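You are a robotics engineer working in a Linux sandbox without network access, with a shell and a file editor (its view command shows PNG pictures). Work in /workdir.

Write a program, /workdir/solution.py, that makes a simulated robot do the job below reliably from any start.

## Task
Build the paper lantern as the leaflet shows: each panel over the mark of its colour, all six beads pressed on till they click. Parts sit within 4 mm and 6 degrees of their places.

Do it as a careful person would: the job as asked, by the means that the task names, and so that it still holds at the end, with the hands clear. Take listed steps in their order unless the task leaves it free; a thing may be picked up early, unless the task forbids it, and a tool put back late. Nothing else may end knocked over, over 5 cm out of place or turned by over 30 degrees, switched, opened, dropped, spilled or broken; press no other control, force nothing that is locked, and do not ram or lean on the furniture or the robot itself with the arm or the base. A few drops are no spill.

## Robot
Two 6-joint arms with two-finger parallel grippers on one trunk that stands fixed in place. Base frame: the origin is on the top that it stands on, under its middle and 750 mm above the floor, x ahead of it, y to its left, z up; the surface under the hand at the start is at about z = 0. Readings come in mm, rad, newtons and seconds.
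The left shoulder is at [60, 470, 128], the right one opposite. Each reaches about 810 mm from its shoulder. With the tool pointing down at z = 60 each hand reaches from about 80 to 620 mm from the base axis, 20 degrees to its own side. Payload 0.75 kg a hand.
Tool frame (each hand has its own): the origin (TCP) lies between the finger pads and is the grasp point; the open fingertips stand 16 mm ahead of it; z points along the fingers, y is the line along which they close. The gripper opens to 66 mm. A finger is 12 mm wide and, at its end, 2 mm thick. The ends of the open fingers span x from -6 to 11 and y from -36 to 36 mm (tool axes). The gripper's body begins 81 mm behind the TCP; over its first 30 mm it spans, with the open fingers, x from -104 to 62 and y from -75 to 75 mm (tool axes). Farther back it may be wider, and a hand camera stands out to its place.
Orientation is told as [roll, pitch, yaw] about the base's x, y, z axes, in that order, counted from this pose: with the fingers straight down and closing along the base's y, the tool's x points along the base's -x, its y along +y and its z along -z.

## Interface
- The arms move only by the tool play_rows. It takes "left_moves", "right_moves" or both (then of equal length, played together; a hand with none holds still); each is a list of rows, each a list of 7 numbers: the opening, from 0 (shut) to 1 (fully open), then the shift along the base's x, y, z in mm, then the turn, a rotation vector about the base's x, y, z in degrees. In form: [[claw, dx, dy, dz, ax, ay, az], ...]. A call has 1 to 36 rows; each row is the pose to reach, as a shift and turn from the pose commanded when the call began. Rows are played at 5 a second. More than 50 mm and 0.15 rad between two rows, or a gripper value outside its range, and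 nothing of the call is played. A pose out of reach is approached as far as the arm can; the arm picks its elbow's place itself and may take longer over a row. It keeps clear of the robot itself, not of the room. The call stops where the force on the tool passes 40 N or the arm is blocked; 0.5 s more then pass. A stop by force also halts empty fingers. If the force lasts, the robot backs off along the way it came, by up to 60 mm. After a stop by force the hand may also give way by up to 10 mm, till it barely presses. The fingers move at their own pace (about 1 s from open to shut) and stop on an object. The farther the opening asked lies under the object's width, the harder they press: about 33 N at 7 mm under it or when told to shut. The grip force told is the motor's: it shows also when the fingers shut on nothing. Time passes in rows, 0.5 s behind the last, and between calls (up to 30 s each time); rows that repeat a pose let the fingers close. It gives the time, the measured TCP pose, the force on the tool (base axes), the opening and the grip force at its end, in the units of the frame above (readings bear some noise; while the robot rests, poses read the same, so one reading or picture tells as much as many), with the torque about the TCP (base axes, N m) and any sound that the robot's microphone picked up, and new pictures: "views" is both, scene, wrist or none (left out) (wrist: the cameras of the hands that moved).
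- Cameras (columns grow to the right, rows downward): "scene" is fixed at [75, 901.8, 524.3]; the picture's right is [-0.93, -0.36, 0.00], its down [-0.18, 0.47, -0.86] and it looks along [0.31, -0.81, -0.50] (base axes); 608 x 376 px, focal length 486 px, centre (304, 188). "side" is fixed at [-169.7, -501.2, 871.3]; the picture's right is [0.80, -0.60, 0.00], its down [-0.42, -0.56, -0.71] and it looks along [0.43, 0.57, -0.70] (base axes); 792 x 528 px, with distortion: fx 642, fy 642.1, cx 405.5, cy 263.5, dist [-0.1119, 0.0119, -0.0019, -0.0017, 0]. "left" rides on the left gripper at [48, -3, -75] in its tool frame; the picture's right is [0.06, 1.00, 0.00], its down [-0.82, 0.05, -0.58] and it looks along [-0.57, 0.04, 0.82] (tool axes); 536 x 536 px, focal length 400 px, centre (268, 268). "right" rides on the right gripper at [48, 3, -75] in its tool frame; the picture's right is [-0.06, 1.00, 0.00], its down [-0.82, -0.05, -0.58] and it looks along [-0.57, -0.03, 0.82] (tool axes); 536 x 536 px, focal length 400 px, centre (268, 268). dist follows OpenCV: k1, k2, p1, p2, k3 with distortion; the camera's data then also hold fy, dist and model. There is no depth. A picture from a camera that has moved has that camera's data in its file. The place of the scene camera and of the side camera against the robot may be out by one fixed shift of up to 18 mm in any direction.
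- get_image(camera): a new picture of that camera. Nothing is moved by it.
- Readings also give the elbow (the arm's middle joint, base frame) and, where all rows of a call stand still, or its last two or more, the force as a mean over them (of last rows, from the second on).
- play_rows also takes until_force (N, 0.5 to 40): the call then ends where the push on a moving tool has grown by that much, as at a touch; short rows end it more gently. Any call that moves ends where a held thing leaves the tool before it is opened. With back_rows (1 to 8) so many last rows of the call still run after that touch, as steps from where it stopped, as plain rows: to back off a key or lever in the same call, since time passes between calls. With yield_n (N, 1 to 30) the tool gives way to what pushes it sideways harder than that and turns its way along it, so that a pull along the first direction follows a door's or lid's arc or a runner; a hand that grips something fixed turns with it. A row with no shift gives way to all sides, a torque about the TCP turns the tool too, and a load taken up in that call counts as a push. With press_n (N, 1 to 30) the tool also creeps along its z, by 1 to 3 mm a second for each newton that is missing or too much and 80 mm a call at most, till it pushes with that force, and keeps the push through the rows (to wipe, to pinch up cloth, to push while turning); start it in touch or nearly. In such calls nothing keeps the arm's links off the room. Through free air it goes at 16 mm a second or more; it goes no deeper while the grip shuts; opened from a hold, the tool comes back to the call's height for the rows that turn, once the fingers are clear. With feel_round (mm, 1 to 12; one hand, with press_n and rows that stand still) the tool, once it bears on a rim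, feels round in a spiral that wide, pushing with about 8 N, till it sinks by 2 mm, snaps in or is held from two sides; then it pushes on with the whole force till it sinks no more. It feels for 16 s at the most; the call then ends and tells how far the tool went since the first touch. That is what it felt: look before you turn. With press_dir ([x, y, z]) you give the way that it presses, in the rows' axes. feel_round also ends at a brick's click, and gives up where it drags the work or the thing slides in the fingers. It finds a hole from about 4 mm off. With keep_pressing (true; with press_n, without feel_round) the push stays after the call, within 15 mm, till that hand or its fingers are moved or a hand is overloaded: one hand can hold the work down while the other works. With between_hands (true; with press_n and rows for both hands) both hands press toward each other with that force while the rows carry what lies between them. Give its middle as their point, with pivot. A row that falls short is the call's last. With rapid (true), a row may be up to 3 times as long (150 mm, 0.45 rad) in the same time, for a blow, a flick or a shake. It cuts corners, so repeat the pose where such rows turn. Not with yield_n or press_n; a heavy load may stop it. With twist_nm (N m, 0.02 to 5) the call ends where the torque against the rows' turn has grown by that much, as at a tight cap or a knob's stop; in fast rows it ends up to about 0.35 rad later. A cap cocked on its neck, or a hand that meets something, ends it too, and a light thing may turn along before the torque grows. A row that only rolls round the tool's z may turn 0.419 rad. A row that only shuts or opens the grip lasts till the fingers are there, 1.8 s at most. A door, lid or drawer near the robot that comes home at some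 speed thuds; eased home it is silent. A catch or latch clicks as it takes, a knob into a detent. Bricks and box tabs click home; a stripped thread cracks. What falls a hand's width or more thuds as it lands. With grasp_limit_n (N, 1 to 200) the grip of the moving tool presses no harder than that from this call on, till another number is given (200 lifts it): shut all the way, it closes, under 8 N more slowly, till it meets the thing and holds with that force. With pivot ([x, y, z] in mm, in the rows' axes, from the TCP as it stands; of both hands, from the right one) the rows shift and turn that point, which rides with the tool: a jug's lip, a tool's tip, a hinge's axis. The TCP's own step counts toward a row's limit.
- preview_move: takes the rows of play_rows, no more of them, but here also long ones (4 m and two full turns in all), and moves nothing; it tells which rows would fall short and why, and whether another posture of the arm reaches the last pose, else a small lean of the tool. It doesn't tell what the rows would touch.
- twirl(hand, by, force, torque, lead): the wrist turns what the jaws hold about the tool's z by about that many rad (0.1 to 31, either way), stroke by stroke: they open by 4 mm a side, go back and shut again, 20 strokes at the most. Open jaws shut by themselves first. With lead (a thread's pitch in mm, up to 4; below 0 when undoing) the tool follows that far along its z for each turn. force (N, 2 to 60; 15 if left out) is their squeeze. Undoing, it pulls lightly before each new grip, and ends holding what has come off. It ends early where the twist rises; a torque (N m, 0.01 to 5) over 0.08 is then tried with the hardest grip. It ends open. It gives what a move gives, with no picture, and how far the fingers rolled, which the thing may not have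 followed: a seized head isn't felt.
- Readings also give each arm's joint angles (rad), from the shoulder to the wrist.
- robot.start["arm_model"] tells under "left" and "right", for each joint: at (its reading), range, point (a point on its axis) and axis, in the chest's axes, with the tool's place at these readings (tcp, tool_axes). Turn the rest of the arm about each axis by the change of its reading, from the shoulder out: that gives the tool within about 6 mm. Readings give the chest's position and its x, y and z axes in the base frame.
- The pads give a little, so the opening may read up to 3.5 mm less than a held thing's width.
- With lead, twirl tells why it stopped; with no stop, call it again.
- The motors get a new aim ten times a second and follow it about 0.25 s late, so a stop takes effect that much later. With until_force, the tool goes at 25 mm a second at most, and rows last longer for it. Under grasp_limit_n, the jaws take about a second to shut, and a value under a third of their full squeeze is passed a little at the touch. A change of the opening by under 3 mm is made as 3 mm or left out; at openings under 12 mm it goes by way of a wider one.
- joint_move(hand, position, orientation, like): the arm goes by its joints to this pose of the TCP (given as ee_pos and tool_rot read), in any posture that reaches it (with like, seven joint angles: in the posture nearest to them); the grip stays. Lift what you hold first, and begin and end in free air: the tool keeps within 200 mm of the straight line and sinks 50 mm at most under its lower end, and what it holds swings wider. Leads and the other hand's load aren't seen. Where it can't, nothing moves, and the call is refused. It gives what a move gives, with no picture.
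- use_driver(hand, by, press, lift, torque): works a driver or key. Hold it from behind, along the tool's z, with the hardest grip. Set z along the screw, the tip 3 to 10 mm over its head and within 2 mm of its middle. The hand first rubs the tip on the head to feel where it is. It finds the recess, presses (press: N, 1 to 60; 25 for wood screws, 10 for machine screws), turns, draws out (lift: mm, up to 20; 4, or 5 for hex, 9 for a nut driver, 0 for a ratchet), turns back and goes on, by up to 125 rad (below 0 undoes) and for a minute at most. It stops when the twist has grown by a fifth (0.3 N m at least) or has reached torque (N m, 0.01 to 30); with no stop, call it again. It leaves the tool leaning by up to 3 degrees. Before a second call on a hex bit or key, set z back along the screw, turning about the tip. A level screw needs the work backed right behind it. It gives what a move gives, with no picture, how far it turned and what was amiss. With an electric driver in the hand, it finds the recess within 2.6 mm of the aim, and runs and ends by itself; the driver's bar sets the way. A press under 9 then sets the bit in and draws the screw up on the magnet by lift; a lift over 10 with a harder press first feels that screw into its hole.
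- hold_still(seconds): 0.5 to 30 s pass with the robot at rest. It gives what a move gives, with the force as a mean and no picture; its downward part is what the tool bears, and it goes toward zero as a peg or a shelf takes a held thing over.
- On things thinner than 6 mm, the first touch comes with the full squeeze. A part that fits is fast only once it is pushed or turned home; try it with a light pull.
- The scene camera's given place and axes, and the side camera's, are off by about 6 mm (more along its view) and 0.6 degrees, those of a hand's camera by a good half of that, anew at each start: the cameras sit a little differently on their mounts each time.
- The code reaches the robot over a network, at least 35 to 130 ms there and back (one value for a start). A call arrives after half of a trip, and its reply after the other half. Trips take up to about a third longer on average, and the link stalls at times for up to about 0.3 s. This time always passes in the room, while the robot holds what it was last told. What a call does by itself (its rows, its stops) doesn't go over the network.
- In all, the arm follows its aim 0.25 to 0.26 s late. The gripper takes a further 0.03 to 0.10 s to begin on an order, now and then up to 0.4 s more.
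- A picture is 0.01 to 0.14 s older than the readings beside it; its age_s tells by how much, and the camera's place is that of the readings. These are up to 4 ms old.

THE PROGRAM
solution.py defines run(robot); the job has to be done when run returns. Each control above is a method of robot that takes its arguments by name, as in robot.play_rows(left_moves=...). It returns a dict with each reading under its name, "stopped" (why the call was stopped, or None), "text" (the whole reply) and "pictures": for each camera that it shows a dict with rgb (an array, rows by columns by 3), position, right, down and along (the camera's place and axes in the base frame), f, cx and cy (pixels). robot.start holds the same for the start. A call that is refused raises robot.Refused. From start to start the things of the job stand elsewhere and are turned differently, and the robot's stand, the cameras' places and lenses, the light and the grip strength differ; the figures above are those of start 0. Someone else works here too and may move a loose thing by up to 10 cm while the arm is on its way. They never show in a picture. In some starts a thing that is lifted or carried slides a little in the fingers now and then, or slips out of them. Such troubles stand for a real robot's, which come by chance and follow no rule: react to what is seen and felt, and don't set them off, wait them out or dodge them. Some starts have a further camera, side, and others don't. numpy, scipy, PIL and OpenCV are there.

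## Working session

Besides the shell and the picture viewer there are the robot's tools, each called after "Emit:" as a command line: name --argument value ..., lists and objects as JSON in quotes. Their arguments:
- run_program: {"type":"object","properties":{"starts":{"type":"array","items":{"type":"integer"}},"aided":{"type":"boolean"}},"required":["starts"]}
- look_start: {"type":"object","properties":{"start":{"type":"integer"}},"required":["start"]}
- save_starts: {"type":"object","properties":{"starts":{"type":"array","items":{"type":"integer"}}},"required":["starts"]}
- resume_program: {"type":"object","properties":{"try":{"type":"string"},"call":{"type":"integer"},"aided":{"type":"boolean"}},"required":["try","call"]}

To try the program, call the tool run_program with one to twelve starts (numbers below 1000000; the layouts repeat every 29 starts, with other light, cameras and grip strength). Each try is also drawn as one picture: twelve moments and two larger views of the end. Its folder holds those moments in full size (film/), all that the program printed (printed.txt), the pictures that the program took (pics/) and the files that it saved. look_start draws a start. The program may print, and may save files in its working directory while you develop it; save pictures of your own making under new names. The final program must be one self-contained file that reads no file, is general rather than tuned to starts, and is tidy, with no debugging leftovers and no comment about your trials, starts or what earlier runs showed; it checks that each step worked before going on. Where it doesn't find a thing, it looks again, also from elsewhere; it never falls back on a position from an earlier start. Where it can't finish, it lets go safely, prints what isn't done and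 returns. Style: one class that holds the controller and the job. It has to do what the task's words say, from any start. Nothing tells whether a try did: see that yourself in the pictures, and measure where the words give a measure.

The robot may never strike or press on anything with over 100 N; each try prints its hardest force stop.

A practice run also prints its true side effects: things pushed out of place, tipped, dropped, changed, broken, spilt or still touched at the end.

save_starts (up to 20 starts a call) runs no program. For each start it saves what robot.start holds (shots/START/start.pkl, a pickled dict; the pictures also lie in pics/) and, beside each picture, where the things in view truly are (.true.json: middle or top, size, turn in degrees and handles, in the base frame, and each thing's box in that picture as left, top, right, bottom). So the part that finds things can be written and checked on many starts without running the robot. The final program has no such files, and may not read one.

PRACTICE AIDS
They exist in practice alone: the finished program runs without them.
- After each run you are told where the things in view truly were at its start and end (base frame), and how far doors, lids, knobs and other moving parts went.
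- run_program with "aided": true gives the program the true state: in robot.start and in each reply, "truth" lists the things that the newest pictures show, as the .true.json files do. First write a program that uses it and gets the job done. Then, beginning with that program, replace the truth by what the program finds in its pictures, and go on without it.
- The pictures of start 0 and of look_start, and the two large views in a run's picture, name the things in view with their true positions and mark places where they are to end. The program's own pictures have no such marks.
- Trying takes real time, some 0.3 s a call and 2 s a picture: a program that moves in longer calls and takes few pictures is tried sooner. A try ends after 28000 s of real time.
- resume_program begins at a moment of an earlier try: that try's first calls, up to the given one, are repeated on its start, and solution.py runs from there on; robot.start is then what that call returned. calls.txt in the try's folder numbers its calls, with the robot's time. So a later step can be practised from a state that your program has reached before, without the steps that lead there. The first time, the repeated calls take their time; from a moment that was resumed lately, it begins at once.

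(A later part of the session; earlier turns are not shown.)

```bash
cd /workdir && cat src/c_control.py
```

```text
class LanternBuilder:
    """The controller and the job. A RuntimeError says that the step under way has failed."""

    def __init__(self, robot):
        self.robot, self.reply = robot, robot.start
        self.troubles = (RuntimeError, ValueError, cv2.error, robot.Refused)
        chest = np.array(robot.start["chest position"], float)
        self.arms = []
        for name in ("left", "right"):
            model = robot.start["arm_model"][name]
            zero = np.array(model["at"])[JOINTS]
            self.arms.append(Record(
                name=name, zero=zero, q=zero, limits=np.array(model["range"])[JOINTS],
                axes=unit(np.array(model["axis"])[JOINTS]), points=np.array(model["point"])[JOINTS] + chest,
                home=pose(Rotation.from_matrix(np.transpose(model["tool_axes"])).as_matrix(),
                          model["tcp"] + chest),
                # What calibration finds: joint offsets and the stand's and the camera's true places.
                offsets=np.zeros(6), stand=np.eye(4), mount=np.eye(4), lens=None,
                # The command differs from the posture by a sag and by a lead within the dead band.
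                command=zero, sag=np.zeros(6), lead=np.zeros(6),
                claw=1.0, opening=OPENING, held=None, hold=None, pinch=None))
        self.left, self.right = self.arms
        self.clicks = 0
        self.read(robot.start)
        self.parts = [self.new_part("foot", pose(None, self.shoulder(arm) * (1, 1, 0))) for arm in self.arms]
        self.add_part("pole", pose(None, 200 * UP))
        self.base, self.roof, self.board, self.colours = None, None, None, None
        self.marks, self.sightings, self.calibrated = [], [], False
        self.failures, self.doubted, self.decoys, self.fell = 0, False, [], np.zeros(3)
        self.random = np.random.default_rng(0)
        self.floors = dict.fromkeys(AREAS, 175.0)

    @staticmethod
    def new_part(kind, frame, colour=None):
        """A part; origin is where it was taken from and, once it is built in, seat is its pose on the base."""
        return Record(kind=kind, shape=SHAPES[kind], pinch=KINDS.get(kind), colour=colour,
                      frame=frame, origin=frame, seat=None, mark=None)

    def add_part(self, kind, frame, colour=None):
        self.parts.append(self.new_part(kind, frame, colour))
        return self.parts[-1]

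    def other(self, arm):
        return self.right if arm is self.left else self.left

    def loose(self, kind):
        return [part for part in self.parts if part.kind == kind and part.seat is None]

    def seated(self, kind):
        return [part for part in self.parts if part.kind == kind and part.seat is not None]

    def forget(self, parts):
        self.parts = [part for part in self.parts if not any(part is other for other in parts)]

    # ------------------------------------------------------------ kinematics

    @staticmethod
    def chain(arm, q):
        """The tool's pose as the motors tell it, its Jacobian and the joints' places."""
        rot, shift = np.eye(3), np.zeros(3)
        axes, points = np.zeros((6, 3)), np.zeros((6, 3))
        for k, (axis, point, angle) in enumerate(zip(arm.axes, arm.points, q - arm.zero)):
            axes[k], points[k] = rot @ axis, rot @ point + shift
            rot = rot @ rotation(axis * angle)
            shift = points[k] - rot @ point
        frame = pose(rot, shift) @ arm.home
        return frame, np.vstack([axes.T, np.cross(axes, frame[:3, 3] - points).T]), points

    def solve(self, arm, target, q):
        """The joint angles near q that read as this pose, or None."""
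        for _ in range(25):
            frame, jacobian, _ = self.chain(arm, q)
            error = gap(frame, target) * (200, 200, 200, 1, 1, 1)
            if np.abs(error).max() < 0.01:
                return q
            jacobian[:3] *= 200
            step = np.linalg.solve(jacobian.T @ jacobian + 4 * np.eye(6), jacobian.T @ error)
            q = q + step * min(1.0, 0.5 / np.abs(step).max())
        return None

    def tool(self, arm, q=None):
        """Where the tool truly is."""
        return arm.stand @ self.chain(arm, (arm.q if q is None else q) + arm.offsets)[0]

    def camera(self, arm, q=None):
        return self.tool(arm, q) @ arm.lens @ arm.mount

    @staticmethod
    def shoulder(arm):
        return arm.points[1]

    def bearing(self, arm, pos):
        away = pos[:2] - self.shoulder(arm)[:2]
        return np.arctan2(away[1], away[0])

    def posture(self, arm, target, near=None, spare=1.0):
        """Joint angles that truly put the tool at the target, with some spare to all limits."""
        wrist = target[:3, 3] - 200 * target[:3, 2]
        if np.linalg.norm(wrist - self.shoulder(arm)) > 602 - 10 * spare:
            return None
        if near is None:
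            near = np.array([self.bearing(arm, wrist) * arm.axes[0, 2], 0.0, 1.6, 0.0, 1.5, 0.0])
            near[5] = rotvec(inverse(self.chain(arm, near)[0]) @ target)[2]
            near[5] *= np.sign(arm.axes[5] @ arm.home[:3, 2])
        q = self.solve(arm, inverse(arm.stand) @ target, near + arm.offsets)
        if q is None:
            return None
        q = q - arm.offsets
        q[5] = wrap(q[5])
        room = np.minimum(q - arm.limits[:, 0], arm.limits[:, 1] - q).min()
        return q if min(room, q[4] - 0.25, q[2] - 0.25) > 0.02 + 0.08 * spare else None

    def line(self, arm, target, start=None, step=12.0):
        """Postures along the straight way to the target, or None if it leaves the arm's reach."""
        q = arm.q if start is None else start
        first = self.tool(arm, q)
        way = gap(first, target)
        count = int(max(np.linalg.norm(way[3:]), np.linalg.norm(way[:3]) * 250) / step) + 1
        path = []
        for k in range(1, count + 1):
            before, q = q, self.posture(arm, nudged(first, way * k / count), q, spare=0.0)
            if q is None or np.abs(q - before).max() > 1.0:
                return None
            path.append(q)
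        return path

    def swing(self, arm, start, end, step=34.0):
        """Postures along the straight way in joint space."""
        frames = [self.chain(arm, q)[0] for q in np.linspace(start, end, 6)]
        speeds = np.array([gap(a, b) for a, b in zip(frames, frames[1:])]) * 5
        length = max(np.linalg.norm(speeds[:, 3:], axis=1).max(),
                     np.linalg.norm(speeds[:, :3], axis=1).max() * 320)
        return list(np.linspace(start, end, int(length / step) + 2)[1:])

    # ------------------------------------------------------------ keeping clear

    def balls(self, arm, q, opening=None, loaded=True):
        """Balls that fill the hand, what it holds and the forearm."""
        frame, _, joints = self.chain(arm, q + arm.offsets)
        balls = hand_balls(round(arm.opening if opening is None else opening))
        if loaded and arm.held:
            balls = np.vstack([balls, placed_balls(SKINS[arm.held.kind], arm.hold)])
        forearm = np.c_[np.linspace(joints[4], joints[2], 8), np.full(8, 30.0)]
        return placed_balls(np.vstack([placed_balls(balls, frame), forearm]), arm.stand)

    def room(self, arm, balls, ignore=()):
        """Each ball's distance from the table, the room, the parts and the other arm."""
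        points, (x, y, z) = balls[:, :3], balls[:, :3].T
        free = np.minimum(z, np.maximum(530 - x, 0.7 * (z - 140 - np.maximum(x - 530, 0))))
        free = np.minimum(free, np.maximum(y + 300, z - 120))
        low, high = points.min(0) - 220, points.max(0) + 220
        for part in self.parts:
            near = (low < part.frame[:3, 3]).all() and (part.frame[:3, 3] < high).all()
            if near and not any(part is other for other in (*ignore, self.left.held, self.right.held)):
                free = np.minimum(free, distance(part.shape, part.frame, points))
        other = self.other(arm)
        theirs = self.balls(other, other.q, loaded=not any(other.held is part for part in ignore))
        theirs = theirs[((low + 120 < theirs[:, :3]) & (theirs[:, :3] < high - 120)).all(1)]
        if len(theirs):
            free = np.minimum(free, (cdist(points, theirs[:, :3]) - theirs[:, 3]).min(1))
        return free - balls[:, 3]

    def headroom(self, balls):
        """Each ball's distance from the space in which unknown things may stand."""
        _, y, z, radius = balls.T
        free = np.min([np.maximum(np.maximum(low - y, y - high), z - self.floors[area])
                       for area, (low, high) in AREAS.items()], 0)
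        if self.base:
            free = np.maximum(free, 120 - np.linalg.norm(balls[:, :2] - self.base.frame[:2, 3], axis=1))
        return free - radius

    def clearances(self, arm, q):
        balls = self.balls(arm, q)
        return np.array([self.room(arm, balls).min(), self.headroom(balls).min()])

    def allowed(self, arm, path, opening, margin=2):
        """Whether the robot lets the arm take these postures; it is asked about those near its foot."""
        shoulder = self.shoulder(arm)
        balls = np.vstack([placed_balls(hand_balls(round(opening)), self.tool(arm, q)) for q in path])
        if (np.linalg.norm(balls[:, :2] - shoulder[:2], axis=1) - balls[:, 3] > 135)[balls[:, 2] < 260].all():
            return True
        run_up = self.swing(arm, arm.q, path[0], 120.0)[-12:-1]
        frames = [self.chain(arm, q + arm.sag)[0] for q in run_up + path[::-1][::len(path) // 25 + 1][::-1]]
        frames = [shifted(frame, -margin * level(self.bearing(arm, frame[:3, 3]))) for frame in frames]
        reply = self.listen(self.robot.preview_move(**self.rows(arm, frames, opening / OPENING)))
        short = re.search(r"fall short: row (\d+, )*(\d+)", reply["text"])
        return int(short[2]) <= len(run_up) if short else "fall short" not in reply["text"]

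    def vias(self, arm, frames, count):
        """Postures above two poses, and so many more at random around them."""
        steps = [(UP * lift - pull * level(self.bearing(arm, frame[:3, 3])), frame)
                 for frame in frames for lift, pull in itertools.product((40, 100, 170, 240), (0, 80, -60))]
        for k in range(count):
            frame, turn = frames[k % 2], gap(frames[k % 2], frames[1 - k % 2]) * (1, 1, 1, 0, 0, 0)
            shift = self.random.uniform((-120, -120, 10), (120, 120, 280)) * self.random.uniform(0.2, 1)
            steps.append((shift, nudged(frame, turn * max(self.random.uniform(-1, 1), 0))))
        return [q for q in (self.posture(arm, shifted(frame, shift), spare=0.3) for shift, frame in steps)
                if q is not None]

    def route(self, arm, target, least=0.0, effort=4):
        """A clear way to the target, or None. The room that is asked for grows away from its ends."""
        end, opening = self.posture(arm, target), max(arm.claw * OPENING, 20)
        if end is None or self.clearances(arm, end).min() < least or not self.allowed(arm, [end], opening):
            return None
        ends = [(self.tool(arm, q), self.clearances(arm, q) - 2) for q in (arm.q, end)]

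        def is_clear(q):
            tool = self.tool(arm, q)
            need = np.min([room + np.array([slope, 0.4]) * apart(tool, frame) for frame, room in ends], 0)
            return (self.clearances(arm, q) >= np.minimum(need, margin)).all()

        for count, margin, slope in ((None, 20, 0.25), (0, 20, 0.25), (60, 16, 0.15), (200, 10, 0.05))[:effort]:
            vias = [] if count is None else self.vias(arm, [frame for frame, _ in ends], count)
            path = self.shortest(arm, np.array([arm.q, end] + list(filter(is_clear, vias))), is_clear, opening)
            if path:
                return path
        return None

    def shortest(self, arm, nodes, is_clear, opening):
        """The shortest clear way from the first of these postures to the second by way of the others, or None."""
        costs, free, refusals = cdist(nodes * REACH, nodes * REACH) + 40, set(), 0
        for _ in range(300):
            before = dijkstra(costs, indices=1, return_predecessors=True)[1]
            if before[0] < 0 or refusals > 5:
                break
            edges = [(0, before[0])]
            while edges[-1][1] != 1:
                edges.append((edges[-1][1], before[edges[-1][1]]))
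            for edge in (edge for edge in edges if edge not in free):
                path = self.swing(arm, *nodes[list(edge)], 16.0)
                clear = all(map(is_clear, path[2:-1:4] + path[:-1:4] + path[1:-1:2]))
                if not (clear and self.allowed(arm, path, opening)):
                    costs[edge] = costs[edge[::-1]] = 0
                    refusals += clear
                    break
                free.add(edge)
            else:
                return [q for a, b in edges for q in self.swing(arm, nodes[a], nodes[b]) + [nodes[b]]][:-1]
        return None

    # ------------------------------------------------------------ motion

    def listen(self, reply):
        """Counts the beads that are fast: one snaps as it goes home and pops as it comes loose."""
        heard = "".join(line for line in reply["text"].splitlines() if line.startswith("heard"))
        self.clicks += heard.count("snap") - heard.count("pop")
        return reply

    def read(self, reply):
        self.reply = reply
        self.listen(reply)
        for arm in self.arms:
            rot = Rotation.from_euler("xyz", reply[arm.name + "_tool_rot"]).as_matrix()
            frame = pose(rot @ np.diag([-1.0, 1.0, -1.0]), reply[arm.name + "_ee_pos"])
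            angles = np.array(reply[arm.name + "_joint angles"])[JOINTS]
            q = self.solve(arm, frame, angles)
            arm.q, arm.opening = angles if q is None else q, reply[arm.name + "_opening"]
            if arm.held:
                arm.held.frame = self.tool(arm) @ arm.hold

    def rows(self, arm, frames, claw):
        steps = [gap(self.chain(arm, arm.command)[0], frame) for frame in frames]
        return {arm.name + "_moves": [[claw, *step[3:].tolist(), *np.degrees(step[:3]).tolist()] for step in steps]}

    def send(self, arm, commands):
        """Plays joint commands as rows; False if the robot stopped them or fell short of them."""
        while commands:
            frames = [self.chain(arm, q)[0] for q in commands[:36]]
            self.read(self.robot.play_rows(**self.rows(arm, frames, arm.claw)))
            short = re.search(r"row (\d+):.*short by ([\d.]+) mm", self.reply["text"])
            played = int(short[1]) if short else len(frames)
            arm.command, commands = commands[played - 1], commands[played:]
            if self.reply["stopped"]:
                arm.command, arm.lead = arm.q + arm.sag, np.zeros(6)
            self.check_grip(arm)
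            if self.reply["stopped"] or (short and float(short[2]) > 1):
                return False
        return True

    def check_grip(self, arm):
        """Notes it if the hand has lost what it held."""
        if arm.held and (arm.opening < 0.4 * arm.pinch.width or "left the tool" in str(self.reply["stopped"])):
            part, arm.held = arm.held, None
            self.fell = part.frame[:3, 3]
            part.frame = yawed(yaw_of(part.frame), (*self.fell[:2], BOARD_TOP))
            if part is not self.roof and part is not self.other(arm).held:
                self.forget([part])
            raise RuntimeError(f"the {part.kind} has slipped out of the fingers")

    def follow(self, arm, path, touching=False):
        """Takes the arm through these postures, leading each joint by its dead band."""
        before, commands = arm.q, []
        for q in path:
            arm.lead = np.clip(arm.lead + 6 * (q - before), -BAND, BAND)
            commands.append(q + arm.sag + arm.lead)
            before = q
        commands = self.swing(arm, arm.command, commands[0], 42.0) + commands[1:] + commands[-1:]
        done = self.send(arm, commands)
        if not touching:
            self.take_up_slack(arm)
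        return done

    @staticmethod
    def take_up_slack(arm):
        """Learns the sag in free air. More than a joint can sag means that the command was not as reckoned."""
        arm.lead = np.clip(arm.command - arm.q - arm.sag, -BAND, BAND)
        arm.sag = np.clip(arm.command - arm.q - arm.lead, -SAG, SAG)
        arm.command = arm.q + arm.sag + arm.lead

    def travel(self, arm, path):
        if path is None:
            raise RuntimeError("no clear way")
        self.follow(arm, path)
        if self.reply["stopped"] or apart(self.tool(arm), self.tool(arm, path[-1])) > 25:
            raise RuntimeError(f"stopped on the way ({self.reply['stopped']})")

    def go(self, arm, target):
        self.travel(arm, self.route(arm, target))

    def slide(self, arm, target, step=12.0, touching=False):
        """Moves straight to the target."""
        path = self.line(arm, target, step=step)
        if path is None:
            raise RuntimeError("out of reach")
        return self.follow(arm, path, touching)

    def settle(self, arm, target, way, point=(0, 0, 0), within=0.6, tries=7):
        """Comes to the target along the way, again and again till the tool's point is on that line."""
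        goal = self.posture(arm, target, arm.q, spare=0.0)
        back = self.posture(arm, shifted(target, -12 * way), arm.q, spare=0.0)
        if goal is None or back is None:
            raise RuntimeError("out of reach")
        back = back - goal
        back = np.where(back < 0, -1, 1) * np.maximum(np.abs(back), 2.5 * BAND)
        command = goal + arm.sag - np.sign(back) * BAND
        for attempt in range(tries):
            self.send(arm, self.swing(arm, arm.command, command + back)
                      + [command + back * share for share in (1, 0.5, 0, 0)])
            error = apply(self.tool(arm), point) - apply(target, point)
            turn = np.linalg.norm(gap(self.tool(arm), target)[:3])
            miss = max(np.linalg.norm(np.cross(error, way)), abs(error @ way) / 3, 50 * turn)
            if miss < within * (1 + 0.12 * attempt):
                break
            command = command + (0.6 if attempt else 0.9) * np.clip(goal - arm.q, -0.03, 0.03)
        arm.lead = -np.sign(back) * BAND
        arm.sag = arm.command - arm.q - arm.lead
        return miss

    def grip(self, arm, width):
        """Sets the fingers to this width and gives the opening that they came to."""
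        arm.claw = float(np.clip(width / OPENING, 0, 1))
        self.send(arm, [arm.command] * 3)
        return arm.opening

    # ------------------------------------------------------------ looking

    def look(self, arm):
        picture = self.listen(self.robot.get_image(camera=arm.name))["pictures"][arm.name]
        axes = np.c_[picture["right"], picture["down"], picture["along"]]
        frame = pose(Rotation.from_matrix(axes).as_matrix(), picture["position"])
        if arm.lens is None:
            arm.lens = inverse(self.chain(arm, arm.q)[0]) @ frame
        q = self.solve(arm, frame @ inverse(arm.lens), arm.q)
        if q is not None:
            arm.q = q
        view = {"arm": arm, "q": arm.q, "cam": self.camera(arm), "f": picture["f"],
                "middle": np.array([picture["cx"], picture["cy"]]) - 0.5,
                "soft": cv2.GaussianBlur(np.asarray(picture["rgb"], np.float32), (0, 0), 0.7)}
        view["free"] = np.zeros(view["soft"].shape[:2], np.uint8)
        view["free"][3:-3, 3:-3] = 1
        for side in (1, -1):
            finger = apply(self.tool(arm), (FINGER + (0, arm.opening / 2, 0)) * (1, side, 1))
            cv2.fillConvexPoly(view["free"], cv2.convexHull(project(view, finger).astype(np.int32)), 0)
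        return view

    @staticmethod
    def viewpoint(arm, target, distance, heading, slant, roll=0.0, rise=0.12):
        """The tool's pose from which the camera sees the target slant rad off the vertical."""
        ray = unit(arm.lens[:3, 2] - rise * arm.lens[:3, 1])
        frame = tool_pose((0, 0, 0), heading, slant - np.arccos(ray[2]))
        frame[:3, :3] = rotation(frame[:3, :3] @ ray * roll) @ frame[:3, :3]
        return shifted(frame, target - apply(frame, arm.lens[:3, 3] + ray * distance))

    def look_at(self, arm, target, distance, turn, slant, roll=0.0, rise=0.12):
        """A view of the target from about there (degrees; turn counts from the arm's bearing), or None."""
        target = np.asarray(target, float)
        heading = self.bearing(arm, target)
        for further, share, flatter in itertools.product((1, 1.25, 1.6, 0.8), (1, 0.5, 0), (0, 15, -15, 30, 45, -40)):
            path = self.route(arm, self.viewpoint(arm, target, distance * further,
                                                  heading + np.radians(turn * share),
                                                  np.radians(slant + flatter), np.radians(roll), rise), 16.0, 3)
            if path is not None:
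                self.travel(arm, path + path[-1:])
                return self.look(arm)
        return None

    def hidden(self, view, points, but=None):
        """Which points the known parts hide in this view."""
        eye, hidden = view["cam"][:3, 3], np.zeros(len(points), bool)
        rays = unit(points - eye)
        for part in self.parts:
            centre, reach = BOUNDS[part.kind]
            near = np.linalg.norm(np.cross(apply(part.frame, centre) - eye, rays), axis=1) < reach
            if part is not but and near.any():
                hidden[near] |= covered(part.kind, part.frame, eye, points[near])
        return hidden

    def see(self, arm, target, *looks):
        """Those of the views that can be had."""
        return [view for view in (self.look_at(arm, target, *look) for look in looks) if view]

    def fit(self, part, views, frame=None, reaches=(7, 4, 2), slack=(0.02, 0.02, 0.02, 9, 9, 3), model=None,
            about=None):
        """Fits a part's pose to views, leaving out what other parts hide."""
        return fit_pose(views, self.model_of(part) if model is None else model,
                        part.frame if frame is None else frame, reaches, slack,
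                        functools.partial(self.hidden, but=part), about)

    def locate(self, part, views, slack, about=None):
        """The best of the fits begun at the part's pose and beside it.

        That is level, or shifted in the x-z plane of about and turned about its y."""
        steps = [pose(None, way * 4) for way in np.eye(3)[:2] if about is None]
        if about is not None:
            steps = [about @ step @ inverse(about) for step in (pose(None, (4, 0, 0)), pose(None, (0, 0, 4)),
                                                                pose(rotation((0, 0.045, 0))), pose(rotation((0, 0.09, 0))))]
        fits = [self.fit(part, views, step @ part.frame, (14, 8, 4, 2), slack, about=about)
                for step in (np.eye(4), *steps, *map(inverse, steps))]
        return max(fits, key=lambda fit: fit.good * (1 - apart(fit.frame, part.frame) / 100))

    @staticmethod
    def is_shown(part, views, fit):
        """Whether a fit has found the part: by its edges and, for a bead or the candle, by its colour."""
        if part.kind not in ("bead", "candle"):
            return fit.share > 0.3
        kind = KINDS[part.kind]
        disc = apply(fit.frame, kind.middle * UP) + [kind.width / 4 * level(turn) for turn in ALL_ROUND]
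        colour = np.mean([sample(likeness(view, part.kind), project(view, disc)[None]) for view in views])
        return fit.share + min(colour, 0.45) > 0.68

    def model_of(self, part):
        if part.kind == "panel":
            return functools.partial(panel_model, part.colour)
        if part.kind == "base":
            return functools.partial(frame_model, self.colours, [post.seat for post in self.seated("post")])
        return MODELS[part.kind]

    # ------------------------------------------------------------ calibration

    def calibrate(self):
        """Fits joint offsets, stands, camera mounts and the landmarks' poses to all sightings."""
        spread = np.r_[np.radians([0.4, 0.5, 0.5, 3, 3, 0.3]), np.radians([0.3, 0.3, 0.1]), 1, 1, 2,
                       np.radians([0.4, 0.4, 0.4]), 4, 4, 4]
        prior = 1 / np.concatenate([spread, spread] + [mark.slack for mark in self.marks]) ** 2
        for _ in range(4):
            state = [np.r_[arm.offsets, gap(np.eye(4), arm.stand), gap(np.eye(4), arm.mount)]
                     for arm in self.arms]
            normal, pull = np.diag(prior), -prior * np.r_[state[0], state[1], np.zeros(len(prior) - 36)]
            for arm, q, mark, seen, covariance in self.sightings:
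                camera = self.camera(arm, q)
                measured = camera @ seen
                spin = np.kron(np.eye(2), camera[:3, :3])
                tool, jacobian, _ = self.chain(arm, q + arm.offsets)
                rows = np.zeros((6, len(prior)))
                first, place = 0 if arm is self.left else 18, measured[:3, 3]
                rows[:, first:first + 18] = np.hstack([lever(place, tool[:3, 3]) @ jacobian,
                                                       lever(place, np.zeros(3)),
                                                       lever(place, camera[:3, 3]) @ spin])
                rows[:, 36 + 6 * mark:42 + 6 * mark] = -np.eye(6)
                error = gap(measured, self.marks[mark].frame)
                weight = np.linalg.inv(spin @ covariance @ spin.T + np.diag([1e-6] * 3 + [0.12] * 3))
                weight /= 1 + error @ weight @ error / 40
                normal += rows.T @ weight @ rows
                pull += rows.T @ weight @ error
            step = np.linalg.solve(normal, pull)
            for arm, change in zip(self.arms, step[:36].reshape(2, 18)):
                arm.offsets = arm.offsets + change[:6]
                arm.stand = nudged(arm.stand, change[6:12])
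                arm.mount = nudged(arm.mount, change[12:])
            for mark, change in zip(self.marks, step[36:].reshape(-1, 6)):
                mark.frame = nudged(mark.frame, change)

    def add_sighting(self, view, part, fit):
        """Calibrates with one more view of a part; a part that has moved is a new landmark."""
        known = sum(sighting[0] is view["arm"] for sighting in self.sightings)
        moved = np.linalg.norm(gap(part.frame, fit.frame) * (80, 80, 80, 1, 1, 1))
        if part.mark is None or moved > (45 if known < 2 else 15 if known < 5 else 8):
            part.mark = len(self.marks)
            if part is self.base:
                self.marks.append(Record(frame=yawed(yaw_of(fit.frame), fit.frame[:3, 3] * (1, 1, 0)),
                                         slack=(1e-5, 1e-5, 1, 99, 99, 1e-3)))
            else:
                self.marks.append(Record(frame=fit.frame, slack=(0.05, 0.05, 1, 99, 99, 20)))
        spin = np.kron(np.eye(2), view["cam"][:3, :3])
        covariance = spin.T @ np.linalg.inv(fit.information + 1e-6 * np.eye(6)) @ spin
        self.sightings.append((view["arm"], view["q"], part.mark, inverse(view["cam"]) @ fit.frame, covariance))
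        self.calibrate()
        part.frame = self.marks[part.mark].frame
        self.move_lantern(self.base.frame)

    def move_lantern(self, frame):
        self.base.frame = frame
        for part in self.parts:
            if part.seat is not None:
                part.frame = frame @ part.seat

    def sight_base(self, view):
        """Whether this view shows the base; if so, it is added to the sightings."""
        guesses = [(self.base.frame, self.colours)] if self.base else []
        for frame, colours in itertools.chain(guesses, find_base(view)):
            frame = self.fit(self.base, [view], frame, (10, 6, 4), LOOSE, base_marks(colours)).frame
            fit = self.fit(self.base, [view], frame, (3, 2), LOOSE, base_model(colours))
            if fit.share > 0.36 and fit.good > 100:
                if not self.base:
                    self.base, self.colours = self.add_part("base", fit.frame), colours
                fit.frame = min((fit.frame @ yawed(k * np.pi / 3) for k in range(6) if colours[k] == self.colours[0]),
                                key=lambda turn: abs(gap(turn, self.base.frame)[2]))
                self.add_sighting(view, self.base, fit)
                return True
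        return False

    def sight_roof(self, view, middle):
        """Whether this view shows the roof; if so, it is added to the sightings, or the lantern is set under it."""
        slack, model = (LEVEL, roof_model()) if self.seated("roof") else (LOOSE, roof_model()[96:])
        for search in (False, True) if self.roof else (True,):
            for frame in find_roof(view, middle, (120, 160)) if search else [self.roof.frame]:
                frame = self.fit(self.roof, [view], frame, (10, 6, 4), slack, model).frame
                fit = self.fit(self.roof, [view], frame, (3, 2), slack, roof_model())
                if fit.share > 0.36 and fit.good > 100:
                    self.roof = self.roof or self.add_part("roof", fit.frame)
                    fit.frame = min((fit.frame @ yawed(k * np.pi / 3) for k in range(6)),
                                    key=lambda turn: abs(gap(turn, self.roof.frame)[2]))
                    if self.roof.seat is None:
                        self.add_sighting(view, self.roof, fit)
                    else:
                        frame = fit.frame @ inverse(self.roof.seat)
                        self.move_lantern(yawed(yaw_of(frame), (*fit.frame[:2, 3], 0)))
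                    return True
        return False
```

```bash
cd /workdir && cat src/e_hand.py
```

```text
    # ------------------------------------------------------------ choosing grasps

    def fitness(self, arm, frames, part):
        """How good these poses of the open hand are: their room, of which the body wants more than the
        fingertips, less a little for a twisted wrist. Also gives their postures, the last first."""
        room, path, spread = np.inf, [None], part.pinch.spread
        for frame in frames:
            q = self.posture(arm, frame, path[-1]) if frame[2, 2] < -0.2 else None
            if q is None:
                return -np.inf, None
            room = np.minimum(room, self.room(arm, self.balls(arm, q, spread, False), (part,)))
            if room.min() < 1:
                return -np.inf, None
            path.append(q)
        room -= np.r_[np.clip(-hand_balls(round(spread))[:, 2] / 10, 0, 8), np.full(8, 8)]
        return -3 * np.log(np.exp(-room / 3).sum() + 0.02) - abs(q[3]) - abs(q[5]), path[:0:-1]

    def ranked(self, arm, part, options, poses, least=-np.inf):
        """Yields the fitness and the option for those whose poses the hand can take, the best first.

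        Those that the robot only just allows come last."""
        rated = sorted(((*self.fitness(arm, poses(option), part), option) for option in options),
                       key=lambda item: -item[0])
        tight = []
        for score, path, option in rated:
            if score > least and self.allowed(arm, path, part.pinch.spread, 2):
                if self.allowed(arm, path, part.pinch.spread, 8):
                    yield score, option
                else:
                    tight.append((score + POOR, option))
        yield from tight

    def best_seat(self, arm, part, hold, seats):
        """The fitness and the pose of the best of these seats for a part that is held so."""
        above = KINDS[part.kind].above
        rises = np.linspace(0, above, int(above / 20) + 1)
        return next(self.ranked(arm, part, seats, lambda seat: [raised(seat @ inverse(hold), rise) for rise in rises]),
                    (-np.inf, None))

    def plan(self, arm, part, holds, seats):
        """The fitness and the pose, in the part's frame, of the best grasp that fits one of the seats.

        holds are pairs of a cost and the grasps that have it."""
        def approach(grasp):
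            frames = [backed(part.frame @ grasp, back) for back in (0, 20, 50)]
            return frames + [raised(frames[-1], 50)]

        best_score, best = -np.inf, None
        for cost, grasps in sorted(holds, key=lambda item: item[0]):
            if 8 - cost < best_score:
                break
            grasps = self.ranked(arm, part, grasps, approach, best_score + cost)
            for score, grasp in itertools.islice(grasps, 3):
                if score - cost < best_score:
                    break
                if seats is not None:
                    score = min(score, self.best_seat(arm, part, inverse(grasp), seats)[0])
                if score - cost > best_score:
                    best_score, best = score - cost, grasp
        return best_score, best

    # ------------------------------------------------------------ taking and placing

    def take(self, arm, part, grasp, hover, lift):
        """Looks at the part once more, grips it and lifts it."""
        if grasp is None:
            raise RuntimeError(f"no room to take the {part.kind}")
        arm.claw = part.pinch.spread / OPENING
        over = backed(part.frame @ grasp, hover)
        path = self.route(arm, over)
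        if path is None:
            self.go(arm, raised(over, 50))
        self.travel(arm, path or self.line(arm, over))
        views = [self.look(arm)]
        fit = self.locate(part, views, (0.02, 0.02, 0.01, 6, 6, 0.5))
        if not self.is_shown(part, views, fit):
            raise RuntimeError(f"the {part.kind} is not where it was")
        part.frame = part.origin = fit.frame
        self.close_on(arm, part, part.frame @ grasp)
        self.slide(arm, raised(self.tool(arm), lift), step=10.0)

    def close_on(self, arm, part, tool):
        """Brings the open fingers around a part and grips it."""
        self.settle(arm, backed(tool, 16), tool[:3, 2], within=1.1)
        self.slide(arm, tool, step=3.0, touching=True)
        arrived = not self.reply["stopped"] and apart(self.tool(arm), tool) < part.pinch.play
        if not arrived or abs(self.grip(arm, 0) + 1.5 - part.pinch.width) > min(4.5, part.pinch.width / 2):
            self.grip(arm, part.pinch.spread)
            self.slide(arm, backed(tool, 45))
            raise RuntimeError(f"the fingers missed the {part.kind}")
        miss = apply(inverse(tool), self.tool(arm)[:3, 3])
        arm.held, arm.pinch, arm.hold = part, part.pinch, shifted(inverse(tool) @ part.frame, -miss * (1, 0, 1))

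    def check_hold(self, arm, views):
        """Measures how the part sits in the fingers, between which it may have slid."""
        for _ in range(3):
            fit = self.locate(arm.held, views, (0.03, 0.06, 0.03, 4, 1, 4), backed(self.tool(arm), -12))
            arm.hold, arm.held.frame = inverse(self.tool(arm)) @ fit.frame, fit.frame
            if fit.share > 0.33:
                break

    def register(self, view, least):
        """How far the lantern lies in this view from where it is thought to be; None if too little of it fits."""
        landmark, slack = (self.seated("roof") or [self.base])[0], (1e-4, 1e-4, 0.01, 3, 3, 0.7)
        pixels = view["f"] / apart(view["cam"], landmark.frame)
        fit = self.fit(landmark, [view], None, (max(4 * pixels, 5), max(2 * pixels, 3), 3, 2), slack)
        if fit.share < 0.35:
            fit = max(fit, self.locate(landmark, [view], slack), key=lambda fit: fit.good)
        if fit.looked > 35 and fit.share < least:
            return None
        return fit.frame @ inverse(landmark.frame) if fit.good > 20 else np.eye(4)

    def aligned(self, views):
        """Those views that show the lantern, with their cameras placed by it."""
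        shifts = [self.register(view, 0.18) for view in views]
        return [{**view, "cam": inverse(shift) @ view["cam"]} for view, shift in zip(views, shifts) if shift is not None]

    def aim(self, arm, *looks):
        """Measures where the lantern and the held part are, with these looks of the other hand too."""
        target = raised(arm.held.frame, -70 if arm.held is self.roof else 0)[:3, 3]
        others, own = self.see(self.other(arm), target, *looks), self.look(arm)
        shift = self.register(own, 0.28)
        if shift is None:
            self.doubted = True
            raise RuntimeError("the lantern is not where it was")
        self.move_lantern(shift @ self.base.frame)
        self.check_hold(arm, [own] + self.aligned(others))

    def lower(self, arm, seat):
        """Lowers what is held to its seat; False if it catches."""
        tool, engage = seat @ inverse(arm.hold), KINDS[arm.held.kind].engage
        self.settle(arm, raised(tool, engage + 4), -UP, arm.hold[:3, 3], within=0.8)
        for height in sorted({max(engage - 8, -1.5), -1.5}, reverse=True):
            moved = self.slide(arm, raised(tool, height), step=5.0, touching=True)
            if not moved or arm.held.frame[2, 3] - seat[2, 3] > max(height, 0) + 4:
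                self.slide(arm, raised(tool, engage + 15))
                return False
        return True

    def put(self, arm, seats, *looks):
        """Sets what is held on the best of these seats on the base, and gives that seat.

        Where it catches, it is tried a little to each side."""
        part, kind = arm.held, KINDS[arm.held.kind]
        seat = self.best_seat(arm, part, arm.hold, self.on_base(seats))[1]
        if seat is None:
            raise RuntimeError(f"no room to place the {part.kind}")
        self.go(arm, raised(seat @ inverse(arm.hold), kind.above))
        if kind.above > kind.engage + 40:
            self.slide(arm, raised(seat @ inverse(arm.hold), kind.engage + 25))
        seat = inverse(self.base.frame) @ seat
        for attempt in range(6):
            self.aim(arm, *looks)
            if self.lower(arm, shifted(self.base.frame @ seat, 1.2 * (attempt > 0) * level(0.8 * np.pi * attempt))):
                return seat
        self.slide(arm, raised(self.base.frame @ seat @ inverse(arm.hold), kind.above))
        raise RuntimeError(f"the {part.kind} does not go on")

    def push(self, arm, force, width=None):
        """Presses straight down with this force, sets the fingers to the width if given, and lets up again."""
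        torque = self.chain(arm, arm.q)[1][3:].T @ -UP
        rest = arm.q + arm.sag
        self.send(arm, [rest + torque * force * share / STIFFNESS + np.sign(torque) * BAND * min(1, 3 * share)
                        for share in (0.2, 0.4, 0.6, 0.8, 1, 1, 1)])
        if width:
            self.grip(arm, width)
        self.send(arm, self.swing(arm, arm.command, arm.q + arm.sag, 10.0) + [arm.q + arm.sag])
        arm.lead = np.zeros(6)

    def release(self, arm, way):
        """Opens the fingers and draws them off what they held."""
        tool, arm.held = self.tool(arm), None
        if arm.opening < arm.pinch.spread - 3:
            self.grip(arm, arm.pinch.spread)
        self.slide(arm, shifted(tool, way), step=12.0)

    def leave(self, arm, seat):
        """Lets go of a part that is on its seat."""
        part = arm.held
        part.seat, part.frame = seat, self.base.frame @ seat
        if part.kind == "bead":
            self.let_bead_go(arm)
        self.release(arm, max(55, KINDS[part.kind].above) * UP)
        self.verify(arm, part)

    def let_bead_go(self, arm):
        """Opens the fingers while they press down, until the bead stays behind when they rise."""
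        bead, arm.held = arm.held, None
        for _ in range(4):
            self.push(arm, 12, 24)
            self.grip(arm, 30)
            tool, search = self.tool(arm), ((16, 10, 6, 3, 2), (0.01, 0.01, 0.01, 4, 4, 0.3))
            frame = self.fit(bead, [self.look(arm)], None, *search).frame
            self.slide(arm, raised(tool, 12), step=5.0)
            view = self.look(arm)
            stayed, came = (self.fit(bead, [view], shift @ frame, *search).share
                            for shift in (np.eye(4), self.tool(arm) @ inverse(tool)))
            if stayed > came:
                return
            self.slide(arm, tool, step=5.0, touching=True)
            self.grip(arm, 0)
        self.push(arm, 20, 40)

    def verify(self, arm, part):
        """Looks whether a part is on its seat, if need be from two more sides; if not, it is forgotten."""
        views = [self.look(arm)]
        for looks in ((), ((220, -45, 35), (220, 45, 35))):
            views += self.aligned(self.see(arm, apply(part.frame, SHAPES[part.kind][-1][:, 2].max() * UP), *looks))
            fit = self.locate(part, views, (0.02, 0.02, 0.02, 3, 3, 2))
            if fit.share > 0.3 and apart(fit.frame, part.frame) < 5:
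                return
        self.forget([part])
        raise RuntimeError(f"the {part.kind} is not on its seat")

    # ------------------------------------------------------------ parts that lie awkwardly

    def spare_seats(self, part, lying):
        """Poses for a part at the clearest place on the board; lying, it can be stood up from there."""
        places = apply(self.board.frame, list(itertools.product(range(-125, 126, 25), range(-80, 81, 20), [BOARD_TOP])))
        room = np.min([distance(other.shape, other.frame, places + 12 * UP) for other in self.parts
                       if other is not part and other is not self.board], 0)
        reach = np.linalg.norm(places[:, :2] - self.shoulder(self.left)[:2], axis=1)
        place, kind = places[np.argmax(np.minimum(room, 70) - np.abs(reach - 320) / 6)], KINDS[part.kind]
        if not lying:
            return [yawed(turn, place) for turn in ALL_ROUND]
        tipped = pose(rotation((0, np.pi / 2, 0)), (-kind.middle, 0, kind.width / 2))
        again = round_grasp(kind.middle, 50, -1 if part.kind == "post" else 4)
        seats = [seat for seat in (yawed(turn, place) @ tipped for turn in ALL_ROUND)
                 if self.room(self.left, placed_balls(SKINS[part.kind], seat), (part, self.board)).min() > 4]
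        seats = self.ranked(self.left, part, seats, lambda seat: [backed(seat @ again, back) for back in (0, 50)])
        return [seat @ yawed(roll) for _, seat in itertools.islice(seats, 6) for roll in ALL_ROUND]

    def set_down(self, arm, seats):
        """Puts what is held down in one of these poses and lets go; a little higher if the fingers want room."""
        part = arm.held
        for lift in (0, 2, 4, 7):
            seat = self.best_seat(arm, part, arm.hold, [raised(seat, lift) for seat in seats])[1]
            if seat is not None:
                break
        else:
            raise RuntimeError(f"no room to set the {part.kind} down")
        self.go(arm, raised(seat @ inverse(arm.hold), 35))
        self.check_hold(arm, [self.look(arm)])
        tool = seat @ inverse(arm.hold)
        self.settle(arm, raised(tool, 10), -UP, within=2.5)
        self.slide(arm, raised(tool, -2), step=4.0, touching=True)
        part.frame = raised(seat, -lift)
        self.release(arm, -45 * tool[:3, 2])

    def put_back(self, arm):
        """Sets what is held down where it was taken from or, if it stands by itself, at a clear place."""
        part = arm.held
        self.set_down(arm, [part.origin] + (self.spare_seats(part, False) if part.kind in ("bead", "candle") else []))

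    def rearrange(self, part):
        """Moves a part to a clear place: upright if it can stand and be stood up at once, else lying."""
        middle, depth = KINDS[part.kind].middle, 10 if part.kind == "candle" else 3.5
        across = [(abs(lean) / 20, all_round(round_grasp(middle, lean, depth))) for lean in range(-130, 131, 10)]
        ways = [(across, True)] if part.kind == "post" else [(across, False), (across, True)]
        if part.kind == "bead":
            as_upright = inverse(part.frame) @ pose(None, apply(part.frame, middle * UP) - middle * UP)
            anyhow = [(abs(lean) / 20 + cost,
                       [as_upright @ grasp for grasp in all_round(round_grasp(middle, lean, depth, 0), 5)])
                      for lean in range(-50, 51, 10) for cost, depth in ((1, 1.5), (4, -0.5), (9, -2.5))]
            ways += [(anyhow, lying) for lying in (False, True) if lying or tilt_of(part.frame) < 25]
        plans = []
        for holds, lying in ways:
            if all(plan[0] < POOR for plan in plans):
                seats = self.spare_seats(part, lying)
                plans.append((*self.plan(self.left, part, holds, seats), seats))
        _, grasp, seats = max(plans, key=lambda plan: plan[0])
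        self.take(self.left, part, grasp, 45, 35)
        self.set_down(self.left, seats)

    def take_upright(self, part, holds, seats, hover):
        """Takes a bead or the candle for one of the seats, after rearranging it if need be."""
        for _ in range(5):
            if not self.identify(part):
                raise RuntimeError(f"the {part.kind} is not where it was")
            score, grasp = self.plan(self.left, part, holds, seats) if tilt_of(part.frame) < 25 else (-np.inf, None)
            if score > POOR or (grasp is not None and self.failures % 2):
                return self.take(self.left, part, grasp, hover, 35)
            self.rearrange(part)
        raise RuntimeError(f"the {part.kind} does not stand up")

    def take_fallen_post(self, post, seats):
        """Takes a lying post slantwise and with the fingertips well down, after turning it round if need be."""
        for survey in (self.survey_board, self.survey_roof, self.survey_panels):
            survey()
        holds = [(16 - depth + (lean - height) / 20, all_round(round_grasp(height, lean, depth, 0)))
                 for lean in (30, 45, 60, 72) for depth in (10, 6, 3, 1, -1) for height in (130, 105)]
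        for _ in range(2):
            grasp = self.plan(self.left, post, holds, seats)[1]
            if grasp is not None:
                return self.take(self.left, post, backed(grasp, -2), 60, 45)
            self.rearrange(post)
        raise RuntimeError("no room to take the post")
```

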